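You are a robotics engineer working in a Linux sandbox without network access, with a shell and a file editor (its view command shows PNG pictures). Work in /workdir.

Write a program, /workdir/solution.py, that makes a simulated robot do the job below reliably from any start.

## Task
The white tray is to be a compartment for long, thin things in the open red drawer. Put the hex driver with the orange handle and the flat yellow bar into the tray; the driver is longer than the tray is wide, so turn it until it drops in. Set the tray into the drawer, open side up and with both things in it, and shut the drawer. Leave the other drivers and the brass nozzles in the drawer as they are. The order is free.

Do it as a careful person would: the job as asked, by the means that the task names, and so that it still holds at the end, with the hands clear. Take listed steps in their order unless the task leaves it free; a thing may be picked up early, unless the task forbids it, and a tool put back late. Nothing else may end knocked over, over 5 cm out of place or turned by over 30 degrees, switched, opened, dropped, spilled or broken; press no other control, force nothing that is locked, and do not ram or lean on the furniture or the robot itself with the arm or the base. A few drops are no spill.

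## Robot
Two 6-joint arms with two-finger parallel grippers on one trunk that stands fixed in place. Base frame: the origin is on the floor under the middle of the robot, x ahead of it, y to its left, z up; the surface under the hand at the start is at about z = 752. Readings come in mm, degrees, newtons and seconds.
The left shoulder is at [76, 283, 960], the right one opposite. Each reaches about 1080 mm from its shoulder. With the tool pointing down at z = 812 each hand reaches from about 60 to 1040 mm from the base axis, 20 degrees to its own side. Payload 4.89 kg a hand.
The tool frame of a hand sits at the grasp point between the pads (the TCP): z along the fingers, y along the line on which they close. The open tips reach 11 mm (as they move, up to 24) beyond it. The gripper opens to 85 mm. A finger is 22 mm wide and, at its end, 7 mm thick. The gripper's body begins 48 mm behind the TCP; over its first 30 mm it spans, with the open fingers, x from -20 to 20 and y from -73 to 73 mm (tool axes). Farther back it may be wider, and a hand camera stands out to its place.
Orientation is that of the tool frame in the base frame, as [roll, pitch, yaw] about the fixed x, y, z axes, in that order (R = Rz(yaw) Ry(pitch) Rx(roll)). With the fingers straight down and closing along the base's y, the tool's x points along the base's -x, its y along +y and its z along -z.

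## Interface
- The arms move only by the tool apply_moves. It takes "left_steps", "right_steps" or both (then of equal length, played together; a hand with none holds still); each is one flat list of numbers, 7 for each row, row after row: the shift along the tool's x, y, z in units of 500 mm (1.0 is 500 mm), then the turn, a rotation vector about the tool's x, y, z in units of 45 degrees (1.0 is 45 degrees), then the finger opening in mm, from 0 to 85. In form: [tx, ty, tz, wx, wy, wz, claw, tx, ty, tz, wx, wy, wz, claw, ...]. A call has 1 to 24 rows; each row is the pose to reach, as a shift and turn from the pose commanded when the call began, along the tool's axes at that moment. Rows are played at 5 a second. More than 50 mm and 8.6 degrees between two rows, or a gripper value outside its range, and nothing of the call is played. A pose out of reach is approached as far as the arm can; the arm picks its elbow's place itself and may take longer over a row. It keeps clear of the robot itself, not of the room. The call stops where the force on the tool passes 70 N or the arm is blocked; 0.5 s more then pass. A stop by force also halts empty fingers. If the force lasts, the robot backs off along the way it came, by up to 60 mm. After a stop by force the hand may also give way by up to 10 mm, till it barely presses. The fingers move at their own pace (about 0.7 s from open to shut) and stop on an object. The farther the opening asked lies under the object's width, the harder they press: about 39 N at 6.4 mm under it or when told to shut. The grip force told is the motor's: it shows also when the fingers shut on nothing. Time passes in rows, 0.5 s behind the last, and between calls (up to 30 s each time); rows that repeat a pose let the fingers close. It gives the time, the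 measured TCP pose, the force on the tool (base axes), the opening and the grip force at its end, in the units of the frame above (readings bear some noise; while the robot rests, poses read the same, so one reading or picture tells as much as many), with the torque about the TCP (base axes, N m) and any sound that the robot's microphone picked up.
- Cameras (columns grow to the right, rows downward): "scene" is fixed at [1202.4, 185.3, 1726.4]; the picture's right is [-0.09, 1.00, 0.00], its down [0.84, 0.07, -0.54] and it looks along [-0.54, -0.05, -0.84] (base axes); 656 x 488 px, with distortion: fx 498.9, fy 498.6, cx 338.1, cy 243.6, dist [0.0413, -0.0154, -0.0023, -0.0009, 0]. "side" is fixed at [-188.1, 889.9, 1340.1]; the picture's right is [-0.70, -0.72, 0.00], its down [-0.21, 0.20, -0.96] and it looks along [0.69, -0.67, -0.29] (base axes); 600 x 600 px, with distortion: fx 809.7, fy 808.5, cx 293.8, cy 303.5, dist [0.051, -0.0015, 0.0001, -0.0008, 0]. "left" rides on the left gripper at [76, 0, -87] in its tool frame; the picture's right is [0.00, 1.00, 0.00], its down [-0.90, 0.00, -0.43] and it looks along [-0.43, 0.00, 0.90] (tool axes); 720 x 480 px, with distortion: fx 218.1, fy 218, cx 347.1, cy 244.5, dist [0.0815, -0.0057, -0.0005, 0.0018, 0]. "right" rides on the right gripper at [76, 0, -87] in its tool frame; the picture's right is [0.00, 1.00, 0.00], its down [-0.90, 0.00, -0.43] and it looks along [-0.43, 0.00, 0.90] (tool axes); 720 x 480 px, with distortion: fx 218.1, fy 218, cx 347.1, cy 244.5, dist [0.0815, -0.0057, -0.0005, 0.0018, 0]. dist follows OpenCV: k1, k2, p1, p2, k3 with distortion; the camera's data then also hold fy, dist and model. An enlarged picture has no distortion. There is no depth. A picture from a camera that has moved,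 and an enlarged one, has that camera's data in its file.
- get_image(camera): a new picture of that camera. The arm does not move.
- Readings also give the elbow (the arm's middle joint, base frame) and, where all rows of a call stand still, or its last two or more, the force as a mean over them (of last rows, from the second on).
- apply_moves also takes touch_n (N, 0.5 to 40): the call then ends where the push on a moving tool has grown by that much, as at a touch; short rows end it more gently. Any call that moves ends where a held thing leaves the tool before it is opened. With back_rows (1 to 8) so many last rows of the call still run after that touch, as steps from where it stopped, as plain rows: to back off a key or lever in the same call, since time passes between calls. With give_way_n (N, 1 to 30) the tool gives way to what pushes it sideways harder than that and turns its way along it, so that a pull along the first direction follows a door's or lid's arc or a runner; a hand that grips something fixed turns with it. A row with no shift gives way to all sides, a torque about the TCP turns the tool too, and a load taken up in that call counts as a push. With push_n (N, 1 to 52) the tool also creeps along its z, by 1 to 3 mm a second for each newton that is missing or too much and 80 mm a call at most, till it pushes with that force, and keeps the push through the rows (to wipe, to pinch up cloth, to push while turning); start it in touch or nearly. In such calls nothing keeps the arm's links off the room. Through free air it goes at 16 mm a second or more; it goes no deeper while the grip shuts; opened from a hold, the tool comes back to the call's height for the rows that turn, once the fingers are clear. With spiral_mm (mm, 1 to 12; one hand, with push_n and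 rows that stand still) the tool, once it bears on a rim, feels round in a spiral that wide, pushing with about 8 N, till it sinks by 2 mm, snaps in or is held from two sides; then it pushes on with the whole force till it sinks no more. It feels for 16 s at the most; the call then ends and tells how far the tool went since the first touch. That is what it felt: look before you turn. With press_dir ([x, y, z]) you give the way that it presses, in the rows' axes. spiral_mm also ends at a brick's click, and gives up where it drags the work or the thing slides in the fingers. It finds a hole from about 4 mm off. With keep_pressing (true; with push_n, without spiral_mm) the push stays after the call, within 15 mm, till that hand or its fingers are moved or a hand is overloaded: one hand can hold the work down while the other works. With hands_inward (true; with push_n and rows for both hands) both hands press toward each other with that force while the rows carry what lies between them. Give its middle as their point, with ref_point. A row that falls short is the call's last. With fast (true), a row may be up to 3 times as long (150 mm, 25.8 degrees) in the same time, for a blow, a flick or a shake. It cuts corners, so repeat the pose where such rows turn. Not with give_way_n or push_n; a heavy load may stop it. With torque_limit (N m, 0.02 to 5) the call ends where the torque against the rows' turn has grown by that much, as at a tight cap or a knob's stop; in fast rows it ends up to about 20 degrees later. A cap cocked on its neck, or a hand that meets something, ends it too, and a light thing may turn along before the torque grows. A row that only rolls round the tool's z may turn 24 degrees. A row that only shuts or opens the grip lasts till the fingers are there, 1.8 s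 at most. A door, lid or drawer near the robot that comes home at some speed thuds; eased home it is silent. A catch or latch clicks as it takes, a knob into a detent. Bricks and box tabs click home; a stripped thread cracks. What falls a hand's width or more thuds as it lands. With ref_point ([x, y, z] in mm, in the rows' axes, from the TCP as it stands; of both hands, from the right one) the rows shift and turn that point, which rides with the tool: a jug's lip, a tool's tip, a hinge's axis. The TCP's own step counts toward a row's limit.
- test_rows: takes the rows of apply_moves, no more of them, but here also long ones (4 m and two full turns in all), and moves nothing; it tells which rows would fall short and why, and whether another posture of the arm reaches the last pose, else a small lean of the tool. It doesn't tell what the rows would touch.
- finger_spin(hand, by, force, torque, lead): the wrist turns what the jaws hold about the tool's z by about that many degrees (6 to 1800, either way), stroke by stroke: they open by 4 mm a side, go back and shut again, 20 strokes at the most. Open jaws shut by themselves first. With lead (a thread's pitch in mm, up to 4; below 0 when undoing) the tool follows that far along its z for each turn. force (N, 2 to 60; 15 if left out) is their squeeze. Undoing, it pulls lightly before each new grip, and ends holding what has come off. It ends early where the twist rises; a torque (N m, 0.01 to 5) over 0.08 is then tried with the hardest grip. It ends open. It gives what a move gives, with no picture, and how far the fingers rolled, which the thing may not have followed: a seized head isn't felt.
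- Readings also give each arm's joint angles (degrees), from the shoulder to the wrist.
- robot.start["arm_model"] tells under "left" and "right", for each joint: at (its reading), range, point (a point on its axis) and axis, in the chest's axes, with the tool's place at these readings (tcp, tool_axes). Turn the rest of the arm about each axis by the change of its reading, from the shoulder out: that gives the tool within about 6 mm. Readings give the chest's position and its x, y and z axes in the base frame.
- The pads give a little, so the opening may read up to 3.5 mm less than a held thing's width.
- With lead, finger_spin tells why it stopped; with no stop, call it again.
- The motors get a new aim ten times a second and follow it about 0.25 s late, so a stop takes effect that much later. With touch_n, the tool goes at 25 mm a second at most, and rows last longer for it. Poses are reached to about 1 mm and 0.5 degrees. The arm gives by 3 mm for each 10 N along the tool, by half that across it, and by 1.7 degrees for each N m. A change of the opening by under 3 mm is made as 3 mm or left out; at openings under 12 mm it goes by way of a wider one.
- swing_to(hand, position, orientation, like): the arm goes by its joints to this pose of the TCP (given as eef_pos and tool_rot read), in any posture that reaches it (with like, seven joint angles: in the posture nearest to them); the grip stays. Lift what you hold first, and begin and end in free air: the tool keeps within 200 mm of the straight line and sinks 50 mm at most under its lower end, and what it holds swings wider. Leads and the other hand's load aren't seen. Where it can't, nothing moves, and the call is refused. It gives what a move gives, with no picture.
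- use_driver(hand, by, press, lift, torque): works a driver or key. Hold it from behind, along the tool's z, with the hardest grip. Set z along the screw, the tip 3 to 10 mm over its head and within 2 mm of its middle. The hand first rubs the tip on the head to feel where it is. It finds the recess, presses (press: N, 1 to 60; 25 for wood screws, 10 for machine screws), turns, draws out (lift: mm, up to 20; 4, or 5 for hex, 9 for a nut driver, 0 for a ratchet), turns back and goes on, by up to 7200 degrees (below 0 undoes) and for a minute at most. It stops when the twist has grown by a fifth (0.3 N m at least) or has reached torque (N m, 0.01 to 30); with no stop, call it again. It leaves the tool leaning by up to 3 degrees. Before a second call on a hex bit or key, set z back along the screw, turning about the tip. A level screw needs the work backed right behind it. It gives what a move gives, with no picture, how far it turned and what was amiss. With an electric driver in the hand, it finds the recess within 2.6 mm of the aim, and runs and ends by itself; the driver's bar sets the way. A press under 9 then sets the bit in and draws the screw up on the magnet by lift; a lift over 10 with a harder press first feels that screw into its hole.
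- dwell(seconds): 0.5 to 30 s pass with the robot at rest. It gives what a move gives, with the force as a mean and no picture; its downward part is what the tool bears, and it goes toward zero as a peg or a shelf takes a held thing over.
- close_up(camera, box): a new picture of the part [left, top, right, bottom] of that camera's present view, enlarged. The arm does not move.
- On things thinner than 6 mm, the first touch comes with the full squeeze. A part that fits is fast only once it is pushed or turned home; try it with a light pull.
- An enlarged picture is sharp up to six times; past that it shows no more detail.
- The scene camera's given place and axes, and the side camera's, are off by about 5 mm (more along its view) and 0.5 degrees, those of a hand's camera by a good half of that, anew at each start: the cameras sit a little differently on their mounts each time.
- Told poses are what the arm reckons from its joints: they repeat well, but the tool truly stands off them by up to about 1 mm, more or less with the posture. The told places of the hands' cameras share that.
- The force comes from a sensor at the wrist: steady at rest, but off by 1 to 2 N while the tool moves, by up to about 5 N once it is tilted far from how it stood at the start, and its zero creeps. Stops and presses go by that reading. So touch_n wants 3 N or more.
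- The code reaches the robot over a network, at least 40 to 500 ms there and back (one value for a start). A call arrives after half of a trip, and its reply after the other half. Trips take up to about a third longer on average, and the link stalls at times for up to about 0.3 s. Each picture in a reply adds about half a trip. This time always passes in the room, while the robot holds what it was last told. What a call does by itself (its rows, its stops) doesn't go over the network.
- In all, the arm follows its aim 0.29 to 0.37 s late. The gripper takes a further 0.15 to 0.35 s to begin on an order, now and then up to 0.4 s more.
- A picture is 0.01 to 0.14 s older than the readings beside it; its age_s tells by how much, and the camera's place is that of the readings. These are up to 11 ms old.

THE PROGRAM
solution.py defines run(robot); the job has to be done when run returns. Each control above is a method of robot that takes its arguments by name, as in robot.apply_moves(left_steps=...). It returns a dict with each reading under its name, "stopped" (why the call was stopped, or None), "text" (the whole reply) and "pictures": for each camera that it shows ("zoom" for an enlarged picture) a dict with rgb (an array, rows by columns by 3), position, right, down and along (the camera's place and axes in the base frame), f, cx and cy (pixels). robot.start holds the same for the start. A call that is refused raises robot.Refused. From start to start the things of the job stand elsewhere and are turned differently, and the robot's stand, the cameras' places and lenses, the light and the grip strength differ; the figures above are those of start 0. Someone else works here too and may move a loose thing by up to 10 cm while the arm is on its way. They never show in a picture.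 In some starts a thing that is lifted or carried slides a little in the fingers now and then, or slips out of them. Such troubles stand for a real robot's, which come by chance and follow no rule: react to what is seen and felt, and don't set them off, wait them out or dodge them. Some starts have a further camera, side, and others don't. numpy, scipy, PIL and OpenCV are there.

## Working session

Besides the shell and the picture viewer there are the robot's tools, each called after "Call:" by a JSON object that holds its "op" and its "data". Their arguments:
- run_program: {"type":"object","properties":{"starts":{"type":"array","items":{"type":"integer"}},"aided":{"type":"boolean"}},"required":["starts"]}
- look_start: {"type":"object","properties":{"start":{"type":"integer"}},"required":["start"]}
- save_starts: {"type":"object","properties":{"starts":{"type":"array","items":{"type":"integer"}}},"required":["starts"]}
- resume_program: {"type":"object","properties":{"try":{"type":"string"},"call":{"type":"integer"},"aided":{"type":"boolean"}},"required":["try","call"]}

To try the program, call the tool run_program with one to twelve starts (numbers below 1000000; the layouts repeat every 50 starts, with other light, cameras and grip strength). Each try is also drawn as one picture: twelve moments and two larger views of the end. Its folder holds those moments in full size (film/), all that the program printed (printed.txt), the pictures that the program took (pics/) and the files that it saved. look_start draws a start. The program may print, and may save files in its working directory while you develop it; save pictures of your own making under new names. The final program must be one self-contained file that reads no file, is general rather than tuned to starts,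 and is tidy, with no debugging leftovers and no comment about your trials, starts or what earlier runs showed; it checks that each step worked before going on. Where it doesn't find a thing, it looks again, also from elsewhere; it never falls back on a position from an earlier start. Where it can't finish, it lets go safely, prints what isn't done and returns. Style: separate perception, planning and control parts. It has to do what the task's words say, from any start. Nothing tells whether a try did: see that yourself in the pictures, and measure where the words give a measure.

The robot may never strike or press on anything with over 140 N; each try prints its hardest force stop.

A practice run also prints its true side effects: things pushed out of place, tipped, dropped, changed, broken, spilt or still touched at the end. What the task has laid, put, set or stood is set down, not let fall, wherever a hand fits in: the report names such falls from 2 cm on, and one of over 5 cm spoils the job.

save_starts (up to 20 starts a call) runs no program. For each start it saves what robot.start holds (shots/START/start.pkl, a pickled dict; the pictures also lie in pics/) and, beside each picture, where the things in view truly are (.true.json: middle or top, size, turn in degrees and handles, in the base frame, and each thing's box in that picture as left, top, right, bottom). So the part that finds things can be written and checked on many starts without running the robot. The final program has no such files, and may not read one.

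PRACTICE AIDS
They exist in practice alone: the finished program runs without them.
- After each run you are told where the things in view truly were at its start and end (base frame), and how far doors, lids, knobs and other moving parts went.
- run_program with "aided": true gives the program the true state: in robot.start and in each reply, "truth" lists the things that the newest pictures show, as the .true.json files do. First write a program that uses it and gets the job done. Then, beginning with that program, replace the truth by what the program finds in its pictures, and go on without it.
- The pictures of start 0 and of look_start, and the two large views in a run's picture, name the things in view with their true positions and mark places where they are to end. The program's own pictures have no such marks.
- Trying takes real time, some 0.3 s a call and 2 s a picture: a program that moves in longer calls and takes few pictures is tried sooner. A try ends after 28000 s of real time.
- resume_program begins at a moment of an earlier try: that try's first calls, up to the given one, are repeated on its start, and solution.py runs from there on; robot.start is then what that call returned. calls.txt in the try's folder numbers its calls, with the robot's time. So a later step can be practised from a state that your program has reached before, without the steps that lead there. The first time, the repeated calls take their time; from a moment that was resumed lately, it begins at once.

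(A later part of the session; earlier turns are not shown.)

Call:
{"op": "run_program", "data": {"starts": [5012,5143,5218,5319,5420,5521,5623,5724,5825,5926,6027,6129], "aided": false}}

```text
start 5012: the program ran to its end; ended at 217 s after 88 calls; force stops 0; side effects: none; picture: runs/036_start5012/film.png
truly, at the start (base frame, mm): hex driver middle [849.0, 193.0, 910.0], turned -64.0 degrees; white sorting tray top [1011.0, 71.0, 903.0], turned 75.0 degrees; test bar middle [803.0, -222.0, 905.0], turned -95.0 degrees; sorting tray middle [1011.0, 71.0, 911.0], turned 75.0 degrees; inside of the third island drawer top [644.0, 17.0, 752.0], turned -90.0 degrees; third island drawer middle [586.0, 17.0, 784.0], slid to 300.0 (shut 0.0, open 312.0); brass nozzle middle [597.0, -157.0, 762.0], turned -104.0 degrees; brass nozzle middle [598.0, -193.0, 762.0], turned -77.0 degrees; brass nozzle middle [598.0, -103.0, 762.0], turned -84.0 degrees; brass nozzle middle [599.0, -64.0, 762.0], turned -76.0 degrees; hex driver middle [506.0, 137.0, 762.0], turned -78.0 degrees; brass nozzle middle [598.0, -10.0, 762.0], turned -97.0 degrees
truly, at the end (base frame, mm): hex driver middle [885.0, 111.0, 765.0], turned -78.0 degrees; test bar middle [927.0, 116.0, 760.0], turned -78.0 degrees; sorting tray middle [902.0, 111.0, 763.0], turned 102.0 degrees; third island drawer middle [886.0, 17.0, 784.0], slid to -0.0 (shut 0.0, open 312.0)
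truly, parts that move: third island drawer slides from 0 (shut) to 312 (open) mm: 300 at the start, -0 to 300 on the way, -0 at the end; white printer model dial turns from 0 (shut) to 60 (open) degrees: -0 at the start, -0 to -0 on the way, -0 at the end; white printer gantry slides from -100 (shut) to 10 (open) mm: -0 at the start, -0 to -0 on the way, -0 at the end; white printer bed carriage slides from -50 (shut) to 30 (open) mm: -0 at the start, -0 to -0 on the way, -0 at the end; third pull-out board slides from 0 (shut) to 300 (open) mm: 0 at the start, 0 to 0 on the way, 0 at the end; second island drawer slides from 0 (shut) to 312 (open) mm: 0 at the start, 0 to 0 on the way, 0 at the end; fourth island drawer slides from 0 (shut) to 312 (open) mm: 0 at the start, 0 to 0 on the way, 0 at the end
Done: both things lie in the tray, the tray is in the drawer, and the drawer is shut.

start 5143: the program ran to its end; ended at 155 s after 66 calls; force stops 0; side effects: none; picture: runs/036_start5143/film.png
truly, at the start (base frame, mm): hex driver middle [487.0, 372.0, 910.0], turned -124.0 degrees; white sorting tray top [664.0, 365.0, 903.0], turned -161.0 degrees; test bar middle [1012.0, 476.0, 905.0], turned 148.0 degrees; sorting tray middle [664.0, 365.0, 911.0], turned -161.0 degrees; inside of the third island drawer top [514.0, 114.0, 752.0], turned -45.0 degrees; third island drawer middle [473.0, 72.0, 784.0], slid to 300.0 (shut 0.0, open 312.0); brass nozzle middle [501.0, 62.0, 762.0], turned -52.0 degrees; brass nozzle middle [539.0, 25.0, 762.0], turned -31.0 degrees; brass nozzle middle [566.0, -3.0, 762.0], turned -39.0 degrees; brass nozzle middle [603.0, -43.0, 762.0], turned -59.0 degrees; hex driver middle [331.0,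 101.0, 762.0], turned -33.0 degrees; hex driver middle [470.0, 232.0, 762.0], turned -32.0 degrees; brass nozzle middle [630.0, -68.0, 762.0], turned -32.0 degrees; printed cube middle [685.0, 698.0, 914.0], turned 45.0 degrees; memory stick middle [827.0, 573.0, 905.0], turned 75.0 degrees
truly, at the end (base frame, mm): hex driver middle [606.0, 362.0, 765.0], turned 146.0 degrees; test bar middle [628.0, 397.0, 760.0], turned 147.0 degrees; sorting tray middle [617.0, 375.0, 763.0], turned 147.0 degrees; third island drawer middle [685.0, 284.0, 784.0], slid to -0.0 (shut 0.0, open 312.0); glue stick middle [311.0, 877.0, 948.0], turned 45.0 degrees; gear board middle [543.0, 854.0, 913.0], turned 135.0 degrees; test dowel middle [453.0, 1018.0, 985.0], turned 45.0 degrees; second island drawer middle [272.0, 698.0, 784.0], slid to 0.0 (shut 0.0, open 312.0); printed cube middle [685.0, 698.0, 914.0], turned 45.0 degrees; bored gear middle [593.0, 974.0, 904.0], turned 55.0 degrees; printed cube middle [692.0, 790.0, 914.0], turned 70.0 degrees; bored gear middle [656.0, 896.0, 904.0], turned 45.0 degrees
truly, parts that move: third island drawer slides from 0 (shut) to 312 (open) mm: 300 at the start, -0 to 300 on the way, -0 at the end; white printer model dial turns from 0 (shut) to 60 (open) degrees: -0 at the start, -0 to -0 on the way, -0 at the end; white printer gantry slides from -100 (shut) to 10 (open) mm: -0 at the start, -0 to -0 on the way, -0 at the end; white printer bed carriage slides from -50 (shut) to 30 (open) mm: -0 at the start, -0 to -0 on the way, -0 at the end; third pull-out board slides from 0 (shut) to 300 (open) mm: 0 at the start, 0 to 0 on the way, 0 at the end; second island drawer slides from 0 (shut) to 312 (open) mm: 0 at the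 start, 0 to 0 on the way, 0 at the end
Done: both things lie in the tray, the tray is in the drawer, and the drawer is shut.

start 5218: the program ran to its end; ended at 229 s after 98 calls; force stops 0; side effects: none; picture: runs/036_start5218/film.png
truly, at the start (base frame, mm): hex driver middle [845.0, 409.0, 910.0], turned -64.0 degrees; white sorting tray top [780.0, -12.0, 903.0], turned -100.0 degrees; test bar middle [914.0, -223.0, 905.0], turned 139.0 degrees; sorting tray middle [780.0, -12.0, 911.0], turned -100.0 degrees; inside of the third island drawer top [594.0, -33.0, 752.0], turned -90.0 degrees; third island drawer middle [536.0, -33.0, 784.0], slid to 300.0 (shut 0.0, open 312.0); brass nozzle middle [548.0, -153.0, 762.0], turned -84.0 degrees; brass nozzle middle [549.0, -114.0, 762.0], turned -76.0 degrees; brass nozzle middle [547.0, -207.0, 762.0], turned -104.0 degrees; brass nozzle middle [548.0, -243.0, 762.0], turned -77.0 degrees; brass nozzle middle [548.0, -60.0, 762.0], turned -97.0 degrees
truly, at the end (base frame, mm): hex driver middle [870.0, 83.0, 765.0], turned -78.0 degrees; test bar middle [829.0, 71.0, 760.0], turned 102.0 degrees; sorting tray middle [853.0, 78.0, 763.0], turned -78.0 degrees; third island drawer middle [836.0, -33.0, 784.0], slid to -0.0 (shut 0.0, open 312.0)
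truly, parts that move: third island drawer slides from 0 (shut) to 312 (open) mm: 300 at the start, -0 to 300 on the way, -0 at the end; white printer gantry slides from -100 (shut) to 10 (open) mm: -0 at the start, -0 to -0 on the way, -0 at the end; white printer model dial turns from 0 (shut) to 60 (open) degrees: -0 at the start, -0 to -0 on the way, -0 at the end; white printer bed carriage slides from -50 (shut) to 30 (open) mm: -0 at the start, -0 to -0 on the way, -0 at the end; second island drawer slides from 0 (shut) to 312 (open) mm: 0 at the start, 0 to 0 on the way, 0 at the end; third pull-out board slides from 0 (shut) to 300 (open) mm: 0 at the start, 0 to 0 on the way, 0 at the end
Setback: the left hand did not get through (stopped in row 4 (left hand): the held thing left the tool; the commanded pose is now the measured one).
Setback: the right hand did not get through (stopped in row 5 (right hand): the held thing left the tool; the commanded pose is now the measured one).
Done: both things lie in the tray, the tray is in the drawer, and the drawer is shut.

start 5319: the program ran to its end; ended at 146 s after 66 calls; force stops 0; side effects: none; picture: runs/036_start5319/film.png
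truly, at the start (base frame, mm): hex driver middle [781.0, 380.0, 910.0], turned 6.0 degrees; white sorting tray top [772.0, 204.0, 903.0], turned -31.0 degrees; test bar middle [794.0, -66.0, 905.0], turned -100.0 degrees; sorting tray middle [772.0, 204.0, 911.0], turned -31.0 degrees; inside of the third island drawer top [594.0, -33.0, 752.0], turned -90.0 degrees; third island drawer middle [536.0, -33.0, 784.0], slid to 300.0 (shut 0.0, open 312.0); hex driver middle [647.0, 82.0, 762.0], turned -77.0 degrees; hex driver middle [456.0, 87.0, 762.0], turned -78.0 degrees; brass nozzle middle [549.0, -114.0, 762.0], turned -76.0 degrees; brass nozzle middle [548.0, -153.0, 762.0], turned -84.0 degrees; brass nozzle middle [548.0, -60.0, 762.0], turned -97.0 degrees; brass nozzle middle [547.0, -207.0, 762.0], turned -104.0 degrees; brass nozzle middle [548.0, -243.0, 762.0], turned -77.0 degrees; printed cube middle [980.0, 329.0, 914.0], turned 0.0 degrees
truly, at the end (base frame, mm): hex driver middle [862.0, 99.0, 765.0], turned -77.0 degrees; test bar middle [820.0, 88.0, 760.0], turned -77.0 degrees; sorting tray middle [845.0, 95.0, 763.0], turned -77.0 degrees; third island drawer middle [836.0, -33.0, 784.0], slid to -0.0 (shut 0.0, open 312.0)
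truly, parts that move: third island drawer slides from 0 (shut) to 312 (open) mm: 300 at the start, -0 to 300 on the way, -0 at the end; white printer print head slides from -90 (shut) to 90 (open) mm: 0 at the start, 0 to 0 on the way, 0 at the end; white printer gantry slides from -100 (shut) to 10 (open) mm: -0 at the start, -0 to -0 on the way, -0 at the end; white printer model dial turns from 0 (shut) to 60 (open) degrees: -0 at the start, -0 to -0 on the way, -0 at the end; white printer bed carriage slides from -50 (shut) to 30 (open) mm: -0 at the start, -0 to -0 on the way, -0 at the end; second island drawer slides from 0 (shut) to 312 (open) mm: 0 at the start, 0 to 0 on the way, 0 at the end; second pull-out board slides from 0 (shut) to 300 (open) mm: 0 at the start, 0 to 0 on the way, 0 at the end; third pull-out board slides from 0 (shut) to 300 (open) mm: 0 at the start, 0 to 0 on the way, 0 at the end
Done: both things lie in the tray, the tray is in the drawer, and the drawer is shut.

start 5420: the program ran to its end; ended at 312 s after 147 calls; force stops 0; side effects: none; picture: runs/036_start5420/film.png
truly, at the start (base frame, mm): hex driver middle [964.0, 209.0, 910.0], turned -171.0 degrees; white sorting tray top [845.0, 29.0, 903.0], turned -3.0 degrees; test bar middle [680.0, -218.0, 905.0], turned 38.0 degrees; sorting tray middle [845.0, 29.0, 911.0], turned -3.0 degrees; inside of the third island drawer top [444.0, 17.0, 752.0], turned -90.0 degrees; third island drawer middle [386.0, 17.0, 784.0], slid to 300.0 (shut 0.0, open 312.0); hex driver middle [497.0, 132.0, 762.0], turned -77.0 degrees; white printer print head middle [905.0, -375.0, 1249.0], slid to 0.0 (shut -90.0, open 90.0); white printer gantry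 middle [908.0, -375.0, 1232.0], slid to -0.0 (shut -100.0, open 10.0); white printer model dial middle [865.0, -225.0, 940.0], turned to -0.0 degrees (shut 0.0, open 60.0); brass nozzle middle [398.0, -193.0, 762.0], turned -77.0 degrees; brass nozzle middle [397.0, -157.0, 762.0], turned -104.0 degrees
truly, at the end (base frame, mm): hex driver middle [676.0, 120.0, 765.0], turned -86.0 degrees; test bar middle [738.0, 133.0, 760.0], turned 100.0 degrees; sorting tray middle [700.0, 126.0, 763.0], turned 103.0 degrees; third island drawer middle [686.0, 17.0, 784.0], slid to -0.0 (shut 0.0, open 312.0)
truly, parts that move: third island drawer slides from 0 (shut) to 312 (open) mm: 300 at the start, -0 to 300 on the way, -0 at the end; white printer print head slides from -90 (shut) to 90 (open) mm: 0 at the start, 0 to 0 on the way, 0 at the end; white printer gantry slides from -100 (shut) to 10 (open) mm: -0 at the start, -0 to -0 on the way, -0 at the end; white printer model dial turns from 0 (shut) to 60 (open) degrees: -0 at the start, -0 to -0 on the way, -0 at the end; white printer bed carriage slides from -50 (shut) to 30 (open) mm: -0 at the start, -0 to -0 on the way, -0 at the end; third pull-out board slides from 0 (shut) to 300 (open) mm: 0 at the start, 0 to 0 on the way, 0 at the end; second island drawer slides from 0 (shut) to 312 (open) mm: 0 at the start, 0 to 0 on the way, 0 at the end; white printer home button slides from 0 (shut) to 3 (open) mm: -0 at the start, -0 to -0 on the way, -0 at the end
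Setback: the left hand did not get through (stopped in row 4 (left hand): the held thing left the tool; the commanded pose is now the measured one).
Setback: the left hand did not get through (stopped in row 5 (left hand): the held thing left the tool; the commanded pose is now the measured one).
Setback: the left hand did not get through (stopped in row 6 (left hand): the held thing left the tool; the commanded pose is now the measured one).
Setback: the tray has slipped out of the fingers.
Setback: the right hand did not get through (stopped in row 4 (right hand): the held thing left the tool; the commanded pose is now the measured one).
Done: both things lie in the tray, the tray is in the drawer, and the drawer is shut.

start 5521: the program ran to its end; ended at 252 s after 101 calls; force stops 0; side effects: none; picture: runs/036_start5521/film.png
truly, at the start (base frame, mm): hex driver middle [965.0, 394.0, 910.0], turned -67.0 degrees; white sorting tray top [967.0, 14.0, 903.0], turned 76.0 degrees; test bar middle [816.0, -50.0, 905.0], turned 112.0 degrees; sorting tray middle [967.0, 14.0, 911.0], turned 76.0 degrees; inside of the third island drawer top [644.0, -33.0, 752.0], turned -90.0 degrees; third island drawer middle [586.0, -33.0, 784.0], slid to 300.0 (shut 0.0, open 312.0); brass nozzle middle [598.0, -243.0, 762.0], turned -77.0 degrees; brass nozzle middle [597.0, -207.0, 762.0], turned -104.0 degrees; brass nozzle middle [598.0, -153.0, 762.0], turned -84.0 degrees; brass nozzle middle [599.0, -114.0, 762.0], turned -76.0 degrees; brass nozzle middle [598.0, -60.0, 762.0], turned -97.0 degrees
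truly, at the end (base frame, mm): hex driver middle [886.0, 72.0, 765.0], turned -79.0 degrees; test bar middle [928.0, 74.0, 760.0], turned 101.0 degrees; sorting tray middle [903.0, 72.0, 763.0], turned 101.0 degrees; third island drawer middle [886.0, -33.0, 784.0], slid to -0.0 (shut 0.0, open 312.0)
truly, parts that move: third island drawer slides from 0 (shut) to 312 (open) mm: 300 at the start, -0 to 300 on the way, -0 at the end; white printer model dial turns from 0 (shut) to 60 (open) degrees: -0 at the start, -0 to -0 on the way, -0 at the end; white printer print head slides from -90 (shut) to 90 (open) mm: 0 at the start, 0 to 0 on the way, 0 at the end; white printer gantry slides from -100 (shut) to 10 (open) mm: -0 at the start, -0 to -0 on the way, -0 at the end; white printer bed carriage slides from -50 (shut) to 30 (open) mm: -0 at the start, -0 to -0 on the way, -0 at the end; third pull-out board slides from 0 (shut) to 300 (open) mm: 0 at the start, 0 to 0 on the way, 0 at the end; second island drawer slides from 0 (shut) to 312 (open) mm: 0 at the start, 0 to 0 on the way, 0 at the end; second pull-out board slides from 0 (shut) to 300 (open) mm: 0 at the start, 0 to 0 on the way, 0 at the end
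Setback: the right hand did not get through (stopped in row 4 (right hand): the held thing left the tool; the commanded pose is now the measured one).
Done: both things lie in the tray, the tray is in the drawer, and the drawer is shut.

start 5623: the program ran to its end; ended at 264 s after 107 calls; force stops 0; side effects: none; picture: runs/036_start5623/film.png
truly, at the start (base frame, mm): hex driver middle [820.0, -31.0, 910.0], turned 3.0 degrees; white sorting tray top [1006.0, 54.0, 903.0], turned 106.0 degrees; test bar middle [823.0, -99.0, 905.0], turned -15.0 degrees; sorting tray middle [1006.0, 54.0, 911.0], turned 106.0 degrees; inside of the third island drawer top [644.0, -83.0, 752.0], turned -90.0 degrees; third island drawer middle [586.0, -83.0, 784.0], slid to 300.0 (shut 0.0, open 312.0); hex driver middle [506.0, 37.0, 762.0], turned -78.0 degrees; hex driver middle [697.0, 32.0, 762.0], turned -77.0 degrees; brass nozzle middle [597.0, -257.0, 762.0], turned -104.0 degrees; brass nozzle middle [598.0, -203.0, 762.0], turned -84.0 degrees; brass nozzle middle [598.0, -293.0, 762.0], turned -77.0 degrees; brass nozzle middle [599.0, -164.0, 762.0], turned -76.0 degrees; brass nozzle middle [598.0, -110.0, 762.0], turned -97.0 degrees
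truly, at the end (base frame, mm): hex driver middle [878.0, 0.0, 765.0], turned -78.0 degrees; test bar middle [930.0, 15.0, 760.0], turned -82.0 degrees; sorting tray middle [903.0, 10.0, 763.0], turned 102.0 degrees; third island drawer middle [886.0, -83.0, 784.0], slid to -0.0 (shut 0.0, open 312.0)
truly, parts that move: third island drawer slides from 0 (shut) to 312 (open) mm: 300 at the start, -0 to 300 on the way, -0 at the end; white printer gantry slides from -100 (shut) to 10 (open) mm: -0 at the start, -0 to -0 on the way, -0 at the end; white printer model dial turns from 0 (shut) to 60 (open) degrees: -0 at the start, -0 to -0 on the way, -0 at the end; white printer bed carriage slides from -50 (shut) to 30 (open) mm: -0 at the start, -0 to -0 on the way, -0 at the end; third pull-out board slides from 0 (shut) to 300 (open) mm: 0 at the start, 0 to 0 on the way, 0 at the end; second island drawer slides from 0 (shut) to 312 (open) mm: 0 at the start, 0 to 0 on the way, 0 at the end
Setback: the tray cannot be taken as planned.
Setback: the left hand did not get through (stopped in row 6 (left hand): the held thing left the tool; the commanded pose is now the measured one).
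Done: both things lie in the tray, the tray is in the drawer, and the drawer is shut.

start 5724: the program ran to its end; ended at 216 s after 80 calls; force stops 0; side effects: none; picture: runs/036_start5724/film.png
truly, at the start (base frame, mm): hex driver middle [716.0, 189.0, 910.0], turned 30.0 degrees; white sorting tray top [768.0, 28.0, 903.0], turned 3.0 degrees; test bar middle [915.0, -231.0, 905.0], turned 175.0 degrees; sorting tray middle [768.0, 28.0, 911.0], turned 3.0 degrees; inside of the third island drawer top [544.0, 17.0, 752.0], turned -90.0 degrees; third island drawer middle [486.0, 17.0, 784.0], slid to 300.0 (shut 0.0, open 312.0); hex driver middle [597.0, 132.0, 762.0], turned -77.0 degrees; hex driver middle [406.0, 137.0, 762.0], turned -78.0 degrees; brass nozzle middle [498.0, -193.0, 762.0], turned -77.0 degrees; brass nozzle middle [497.0, -157.0, 762.0], turned -104.0 degrees; brass nozzle middle [498.0, -10.0, 762.0], turned -97.0 degrees; brass nozzle middle [498.0, -103.0, 762.0], turned -84.0 degrees
truly, at the end (base frame, mm): hex driver middle [784.0, 111.0, 765.0], turned -77.0 degrees; test bar middle [823.0, 130.0, 760.0], turned 104.0 degrees; sorting tray middle [801.0, 116.0, 763.0], turned -77.0 degrees; third island drawer middle [786.0, 17.0, 784.0], slid to -0.0 (shut 0.0, open 312.0)
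truly, parts that move: third island drawer slides from 0 (shut) to 312 (open) mm: 300 at the start, -0 to 300 on the way, -0 at the end; white printer model dial turns from 0 (shut) to 60 (open) degrees: -0 at the start, -0 to -0 on the way, -0 at the end; white printer print head slides from -90 (shut) to 90 (open) mm: 0 at the start, 0 to 0 on the way, 0 at the end; white printer gantry slides from -100 (shut) to 10 (open) mm: -0 at the start, -0 to -0 on the way, -0 at the end; white printer bed carriage slides from -50 (shut) to 30 (open) mm: -0 at the start, -0 to -0 on the way, -0 at the end; white printer home button slides from 0 (shut) to 3 (open) mm: -0 at the start, -0 to -0 on the way, -0 at the end; third pull-out board slides from 0 (shut) to 300 (open) mm: 0 at the start, 0 to 0 on the way, 0 at the end; fourth island drawer slides from 0 (shut) to 312 (open) mm: 0 at the start, 0 to 0 on the way, 0 at the end
Done: both things lie in the tray, the tray is in the drawer, and the drawer is shut.

start 5825: the program ran to its end; ended at 204 s after 88 calls; force stops 0; side effects: none; picture: runs/036_start5825/film.png
truly, at the start (base frame, mm): hex driver middle [817.0, -12.0, 910.0], turned -76.0 degrees; white sorting tray top [963.0, 13.0, 903.0], turned 62.0 degrees; test bar middle [773.0, -325.0, 905.0], turned -17.0 degrees; sorting tray middle [963.0, 13.0, 911.0], turned 62.0 degrees; inside of the third island drawer top [644.0, 17.0, 752.0], turned -90.0 degrees; third island drawer middle [586.0, 17.0, 784.0], slid to 300.0 (shut 0.0, open 312.0); hex driver middle [506.0, 137.0, 762.0], turned -78.0 degrees; brass nozzle middle [598.0, -193.0, 762.0], turned -77.0 degrees; hex driver middle [697.0, 132.0, 762.0],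 turned -77.0 degrees; brass nozzle middle [597.0, -157.0, 762.0], turned -104.0 degrees; brass nozzle middle [598.0, -10.0, 762.0], turned -97.0 degrees; brass nozzle middle [598.0, -103.0, 762.0], turned -84.0 degrees
truly, at the end (base frame, mm): hex driver middle [888.0, 119.0, 765.0], turned -78.0 degrees; test bar middle [929.0, 118.0, 760.0], turned 102.0 degrees; sorting tray middle [904.0, 124.0, 763.0], turned 102.0 degrees; third island drawer middle [886.0, 17.0, 784.0], slid to -0.0 (shut 0.0, open 312.0)
truly, parts that move: third island drawer slides from 0 (shut) to 312 (open) mm: 300 at the start, -0 to 300 on the way, -0 at the end; white printer model dial turns from 0 (shut) to 60 (open) degrees: -0 at the start, -0 to -0 on the way, -0 at the end; white printer print head slides from -90 (shut) to 90 (open) mm: 0 at the start, 0 to 0 on the way, 0 at the end; white printer gantry slides from -100 (shut) to 10 (open) mm: -0 at the start, -0 to -0 on the way, -0 at the end; fourth island drawer slides from 0 (shut) to 312 (open) mm: 0 at the start, 0 to 0 on the way, 0 at the end; third pull-out board slides from 0 (shut) to 300 (open) mm: 0 at the start, 0 to 0 on the way, 0 at the end; white printer home button slides from 0 (shut) to 3 (open) mm: -0 at the start, -0 to -0 on the way, -0 at the end; white printer bed carriage slides from -50 (shut) to 30 (open) mm: -0 at the start, -0 to -0 on the way, -0 at the end
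Setback: the tray cannot be taken as planned.
Done: both things lie in the tray, the tray is in the drawer, and the drawer is shut.

start 5926: the program ran to its end; ended at 185 s after 81 calls; force stops 0; side effects: none; picture: runs/036_start5926/film.png
truly, at the start (base frame, mm): hex driver middle [700.0, 377.0, 910.0], turned -81.0 degrees; white sorting tray top [706.0, 29.0, 903.0], turned 84.0 degrees; test bar middle [798.0, -273.0, 905.0], turned 70.0 degrees; sorting tray middle [706.0, 29.0, 911.0], turned 84.0 degrees; inside of the third island drawer top [494.0, 67.0, 752.0], turned -90.0 degrees; third island drawer middle [436.0, 67.0, 784.0], slid to 300.0 (shut 0.0, open 312.0); hex driver middle [547.0, 182.0, 762.0], turned -77.0 degrees; brass nozzle middle [448.0, -143.0, 762.0], turned -77.0 degrees; brass nozzle middle [447.0, -107.0, 762.0], turned -104.0 degrees; brass nozzle middle [448.0, -53.0, 762.0], turned -84.0 degrees
truly, at the end (base frame, mm): hex driver middle [761.0, 197.0, 765.0], turned -77.0 degrees; test bar middle [721.0, 189.0, 760.0], turned 101.0 degrees; sorting tray middle [745.0, 194.0, 763.0], turned 102.0 degrees; third island drawer middle [736.0, 67.0, 784.0], slid to -0.0 (shut 0.0, open 312.0)
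truly, parts that move: third island drawer slides from 0 (shut) to 312 (open) mm: 300 at the start, -0 to 300 on the way, -0 at the end; white printer model dial turns from 0 (shut) to 60 (open) degrees: -0 at the start, -0 to -0 on the way, -0 at the end; white printer print head slides from -90 (shut) to 90 (open) mm: 0 at the start, 0 to 0 on the way, 0 at the end; white printer gantry slides from -100 (shut) to 10 (open) mm: -0 at the start, -0 to -0 on the way, -0 at the end; white printer bed carriage slides from -50 (shut) to 30 (open) mm: -0 at the start, -0 to -0 on the way, -0 at the end; white printer home button slides from 0 (shut) to 3 (open) mm: -0 at the start, -0 to -0 on the way, -0 at the end; white printer load and eject button slides from 0 (shut) to 3 (open) mm: -0 at the start, -0 to -0 on the way, -0 at the end; white printer print button slides from 0 (shut) to 3 (open) mm: -0 at the start, -0 to -0 on the way, -0 at the end
Done: both things lie in the tray, the tray is in the drawer, and the drawer is shut.

start 6027: the program ran to its end; ended at 228 s after 91 calls; force stops 0; side effects: none; picture: runs/036_start6027/film.png
truly, at the start (base frame, mm): hex driver middle [816.0, 196.0, 910.0], turned -134.0 degrees; white sorting tray top [957.0, -71.0, 903.0], turned 125.0 degrees; test bar middle [746.0, -249.0, 905.0], turned 41.0 degrees; sorting tray middle [957.0, -71.0, 911.0], turned 125.0 degrees; inside of the third island drawer top [594.0, -83.0, 752.0], turned -90.0 degrees; third island drawer middle [536.0, -83.0, 784.0], slid to 300.0 (shut 0.0, open 312.0); brass nozzle middle [548.0, -293.0, 762.0], turned -77.0 degrees; brass nozzle middle [547.0, -257.0, 762.0], turned -104.0 degrees; brass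 nozzle middle [548.0, -203.0, 762.0], turned -84.0 degrees; hex driver middle [647.0, 32.0, 762.0], turned -77.0 degrees; hex driver middle [456.0, 37.0, 762.0], turned -78.0 degrees; brass nozzle middle [549.0, -164.0, 762.0], turned -76.0 degrees; brass nozzle middle [548.0, -110.0, 762.0], turned -97.0 degrees
truly, at the end (base frame, mm): hex driver middle [838.0, 17.0, 765.0], turned -78.0 degrees; test bar middle [879.0, 26.0, 760.0], turned 102.0 degrees; sorting tray middle [854.0, 21.0, 763.0], turned 102.0 degrees; third island drawer middle [836.0, -83.0, 784.0], slid to -0.0 (shut 0.0, open 312.0)
truly, parts that move: third island drawer slides from 0 (shut) to 312 (open) mm: 300 at the start, -0 to 300 on the way, -0 at the end; white printer gantry slides from -100 (shut) to 10 (open) mm: -0 at the start, -0 to -0 on the way, -0 at the end; white printer bed carriage slides from -50 (shut) to 30 (open) mm: -0 at the start, -0 to -0 on the way, -0 at the end; white printer model dial turns from 0 (shut) to 60 (open) degrees: -0 at the start, -0 to -0 on the way, -0 at the end; second island drawer slides from 0 (shut) to 312 (open) mm: 0 at the start, 0 to 0 on the way, 0 at the end; third pull-out board slides from 0 (shut) to 300 (open) mm: 0 at the start, 0 to 0 on the way, 0 at the end; white printer home button slides from 0 (shut) to 3 (open) mm: -0 at the start, -0 to -0 on the way, -0 at the end; fourth island drawer slides from 0 (shut) to 312 (open) mm: 0 at the start, 0 to 0 on the way, 0 at the end
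Setback: the tray cannot be taken as planned.
Done: both things lie in the tray, the tray is in the drawer, and the drawer is shut.

start 6129: the program ran to its end; ended at 166 s after 66 calls; force stops 0; side effects: none; picture: runs/036_start6129/film.png
truly, at the start (base frame, mm): hex driver middle [783.0, 0.0, 910.0], turned 71.0 degrees; white sorting tray top [913.0, 210.0, 903.0], turned 147.0 degrees; test bar middle [805.0, -209.0, 905.0], turned 98.0 degrees; sorting tray middle [913.0, 210.0, 911.0], turned 147.0 degrees; inside of the third island drawer top [544.0, -33.0, 752.0], turned -90.0 degrees; third island drawer middle [486.0, -33.0, 784.0], slid to 300.0 (shut 0.0, open 312.0); hex driver middle [597.0, 82.0, 762.0], turned -77.0 degrees; hex driver middle [406.0, 87.0, 762.0], turned -78.0 degrees; brass nozzle middle [498.0, -243.0, 762.0], turned -77.0 degrees; brass nozzle middle [497.0, -207.0, 762.0], turned -104.0 degrees; brass nozzle middle [498.0, -153.0, 762.0], turned -84.0 degrees; brass nozzle middle [499.0, -114.0, 762.0], turned -76.0 degrees; white printer model dial middle [965.0, -275.0, 940.0], turned to -0.0 degrees (shut 0.0, open 60.0)
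truly, at the end (base frame, mm): hex driver middle [786.0, 57.0, 765.0], turned -78.0 degrees; test bar middle [826.0, 69.0, 760.0], turned 102.0 degrees; sorting tray middle [802.0, 64.0, 763.0], turned 102.0 degrees; third island drawer middle [786.0, -33.0, 784.0], slid to -0.0 (shut 0.0, open 312.0)
truly, parts that move: third island drawer slides from 0 (shut) to 312 (open) mm: 300 at the start, -0 to 300 on the way, -0 at the end; white printer model dial turns from 0 (shut) to 60 (open) degrees: -0 at the start, -0 to -0 on the way, -0 at the end; white printer print head slides from -90 (shut) to 90 (open) mm: 0 at the start, 0 to 0 on the way, 0 at the end; white printer gantry slides from -100 (shut) to 10 (open) mm: -0 at the start, -0 to -0 on the way, -0 at the end; white printer bed carriage slides from -50 (shut) to 30 (open) mm: -0 at the start, -0 to -0 on the way, -0 at the end; third pull-out board slides from 0 (shut) to 300 (open) mm: 0 at the start, 0 to 0 on the way, 0 at the end; second island drawer slides from 0 (shut) to 312 (open) mm: 0 at the start, 0 to 0 on the way, 0 at the end; second pull-out board slides from 0 (shut) to 300 (open) mm: 0 at the start, 0 to 0 on the way, 0 at the end
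Done: both things lie in the tray, the tray is in the drawer, and the drawer is shut.
```

```bash
cd /workdir/dev; python - <<'EOF'
import re
s=open('chk.py').read()
R='''R={5012:((885,111,765,-78),(927,116,760,-78),(902,111,763,102)),
5143:((606,362,765,146),(628,397,760,147),(617,375,763,147)),
5218:((870,83,765,-78),(829,71,760,102),(853,78,763,-78)),
5319:((862,99,765,-77),(820,88,760,-77),(845,95,763,-77)),
5420:((676,120,765,-86),(738,133,760,100),(700,126,763,103)),
5521:((886,72,765,-79),(928,74,760,101),(903,72,763,101)),
5623:((878,0,765,-78),(930,15,760,-82),(903,10,763,102)),
5724:((784,111,765,-77),(823,130,760,104),(801,116,763,-77)),
5825:((888,119,765,-78),(929,118,760,102),(904,124,763,102)),
5926:((761,197,765,-77),(721,189,760,101),(745,194,763,102)),
6027:((838,17,765,-78),(879,26,760,102),(854,21,763,102)),
6129:((786,57,765,-78),(826,69,760,102),(802,64,763,102))}
'''
exec(s[:s.index('R={')]+R+s[s.index('def rot'):])
EOF
```

```text
5012 least gap to the walls: driver, bar [1.5, 23.5]
5143 least gap to the walls: driver, bar [2.8, 24.2]
5218 least gap to the walls: driver, bar [3.6, 24.1]
5319 least gap to the walls: driver, bar [4.9, 23.1]
5420 least gap to the walls: driver, bar [4.8, 7.5]
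5521 least gap to the walls: driver, bar [1.8, 24.1]
5623 least gap to the walls: driver, bar [0.4, 17.7]
5724 least gap to the walls: driver, bar [4.0, 18.2]
5825 least gap to the walls: driver, bar [3.4, 15.9]
5926 least gap to the walls: driver, bar [4.6, 23.5]
6027 least gap to the walls: driver, bar [4.4, 23.5]
6129 least gap to the walls: driver, bar [1.5, 24.5]
```

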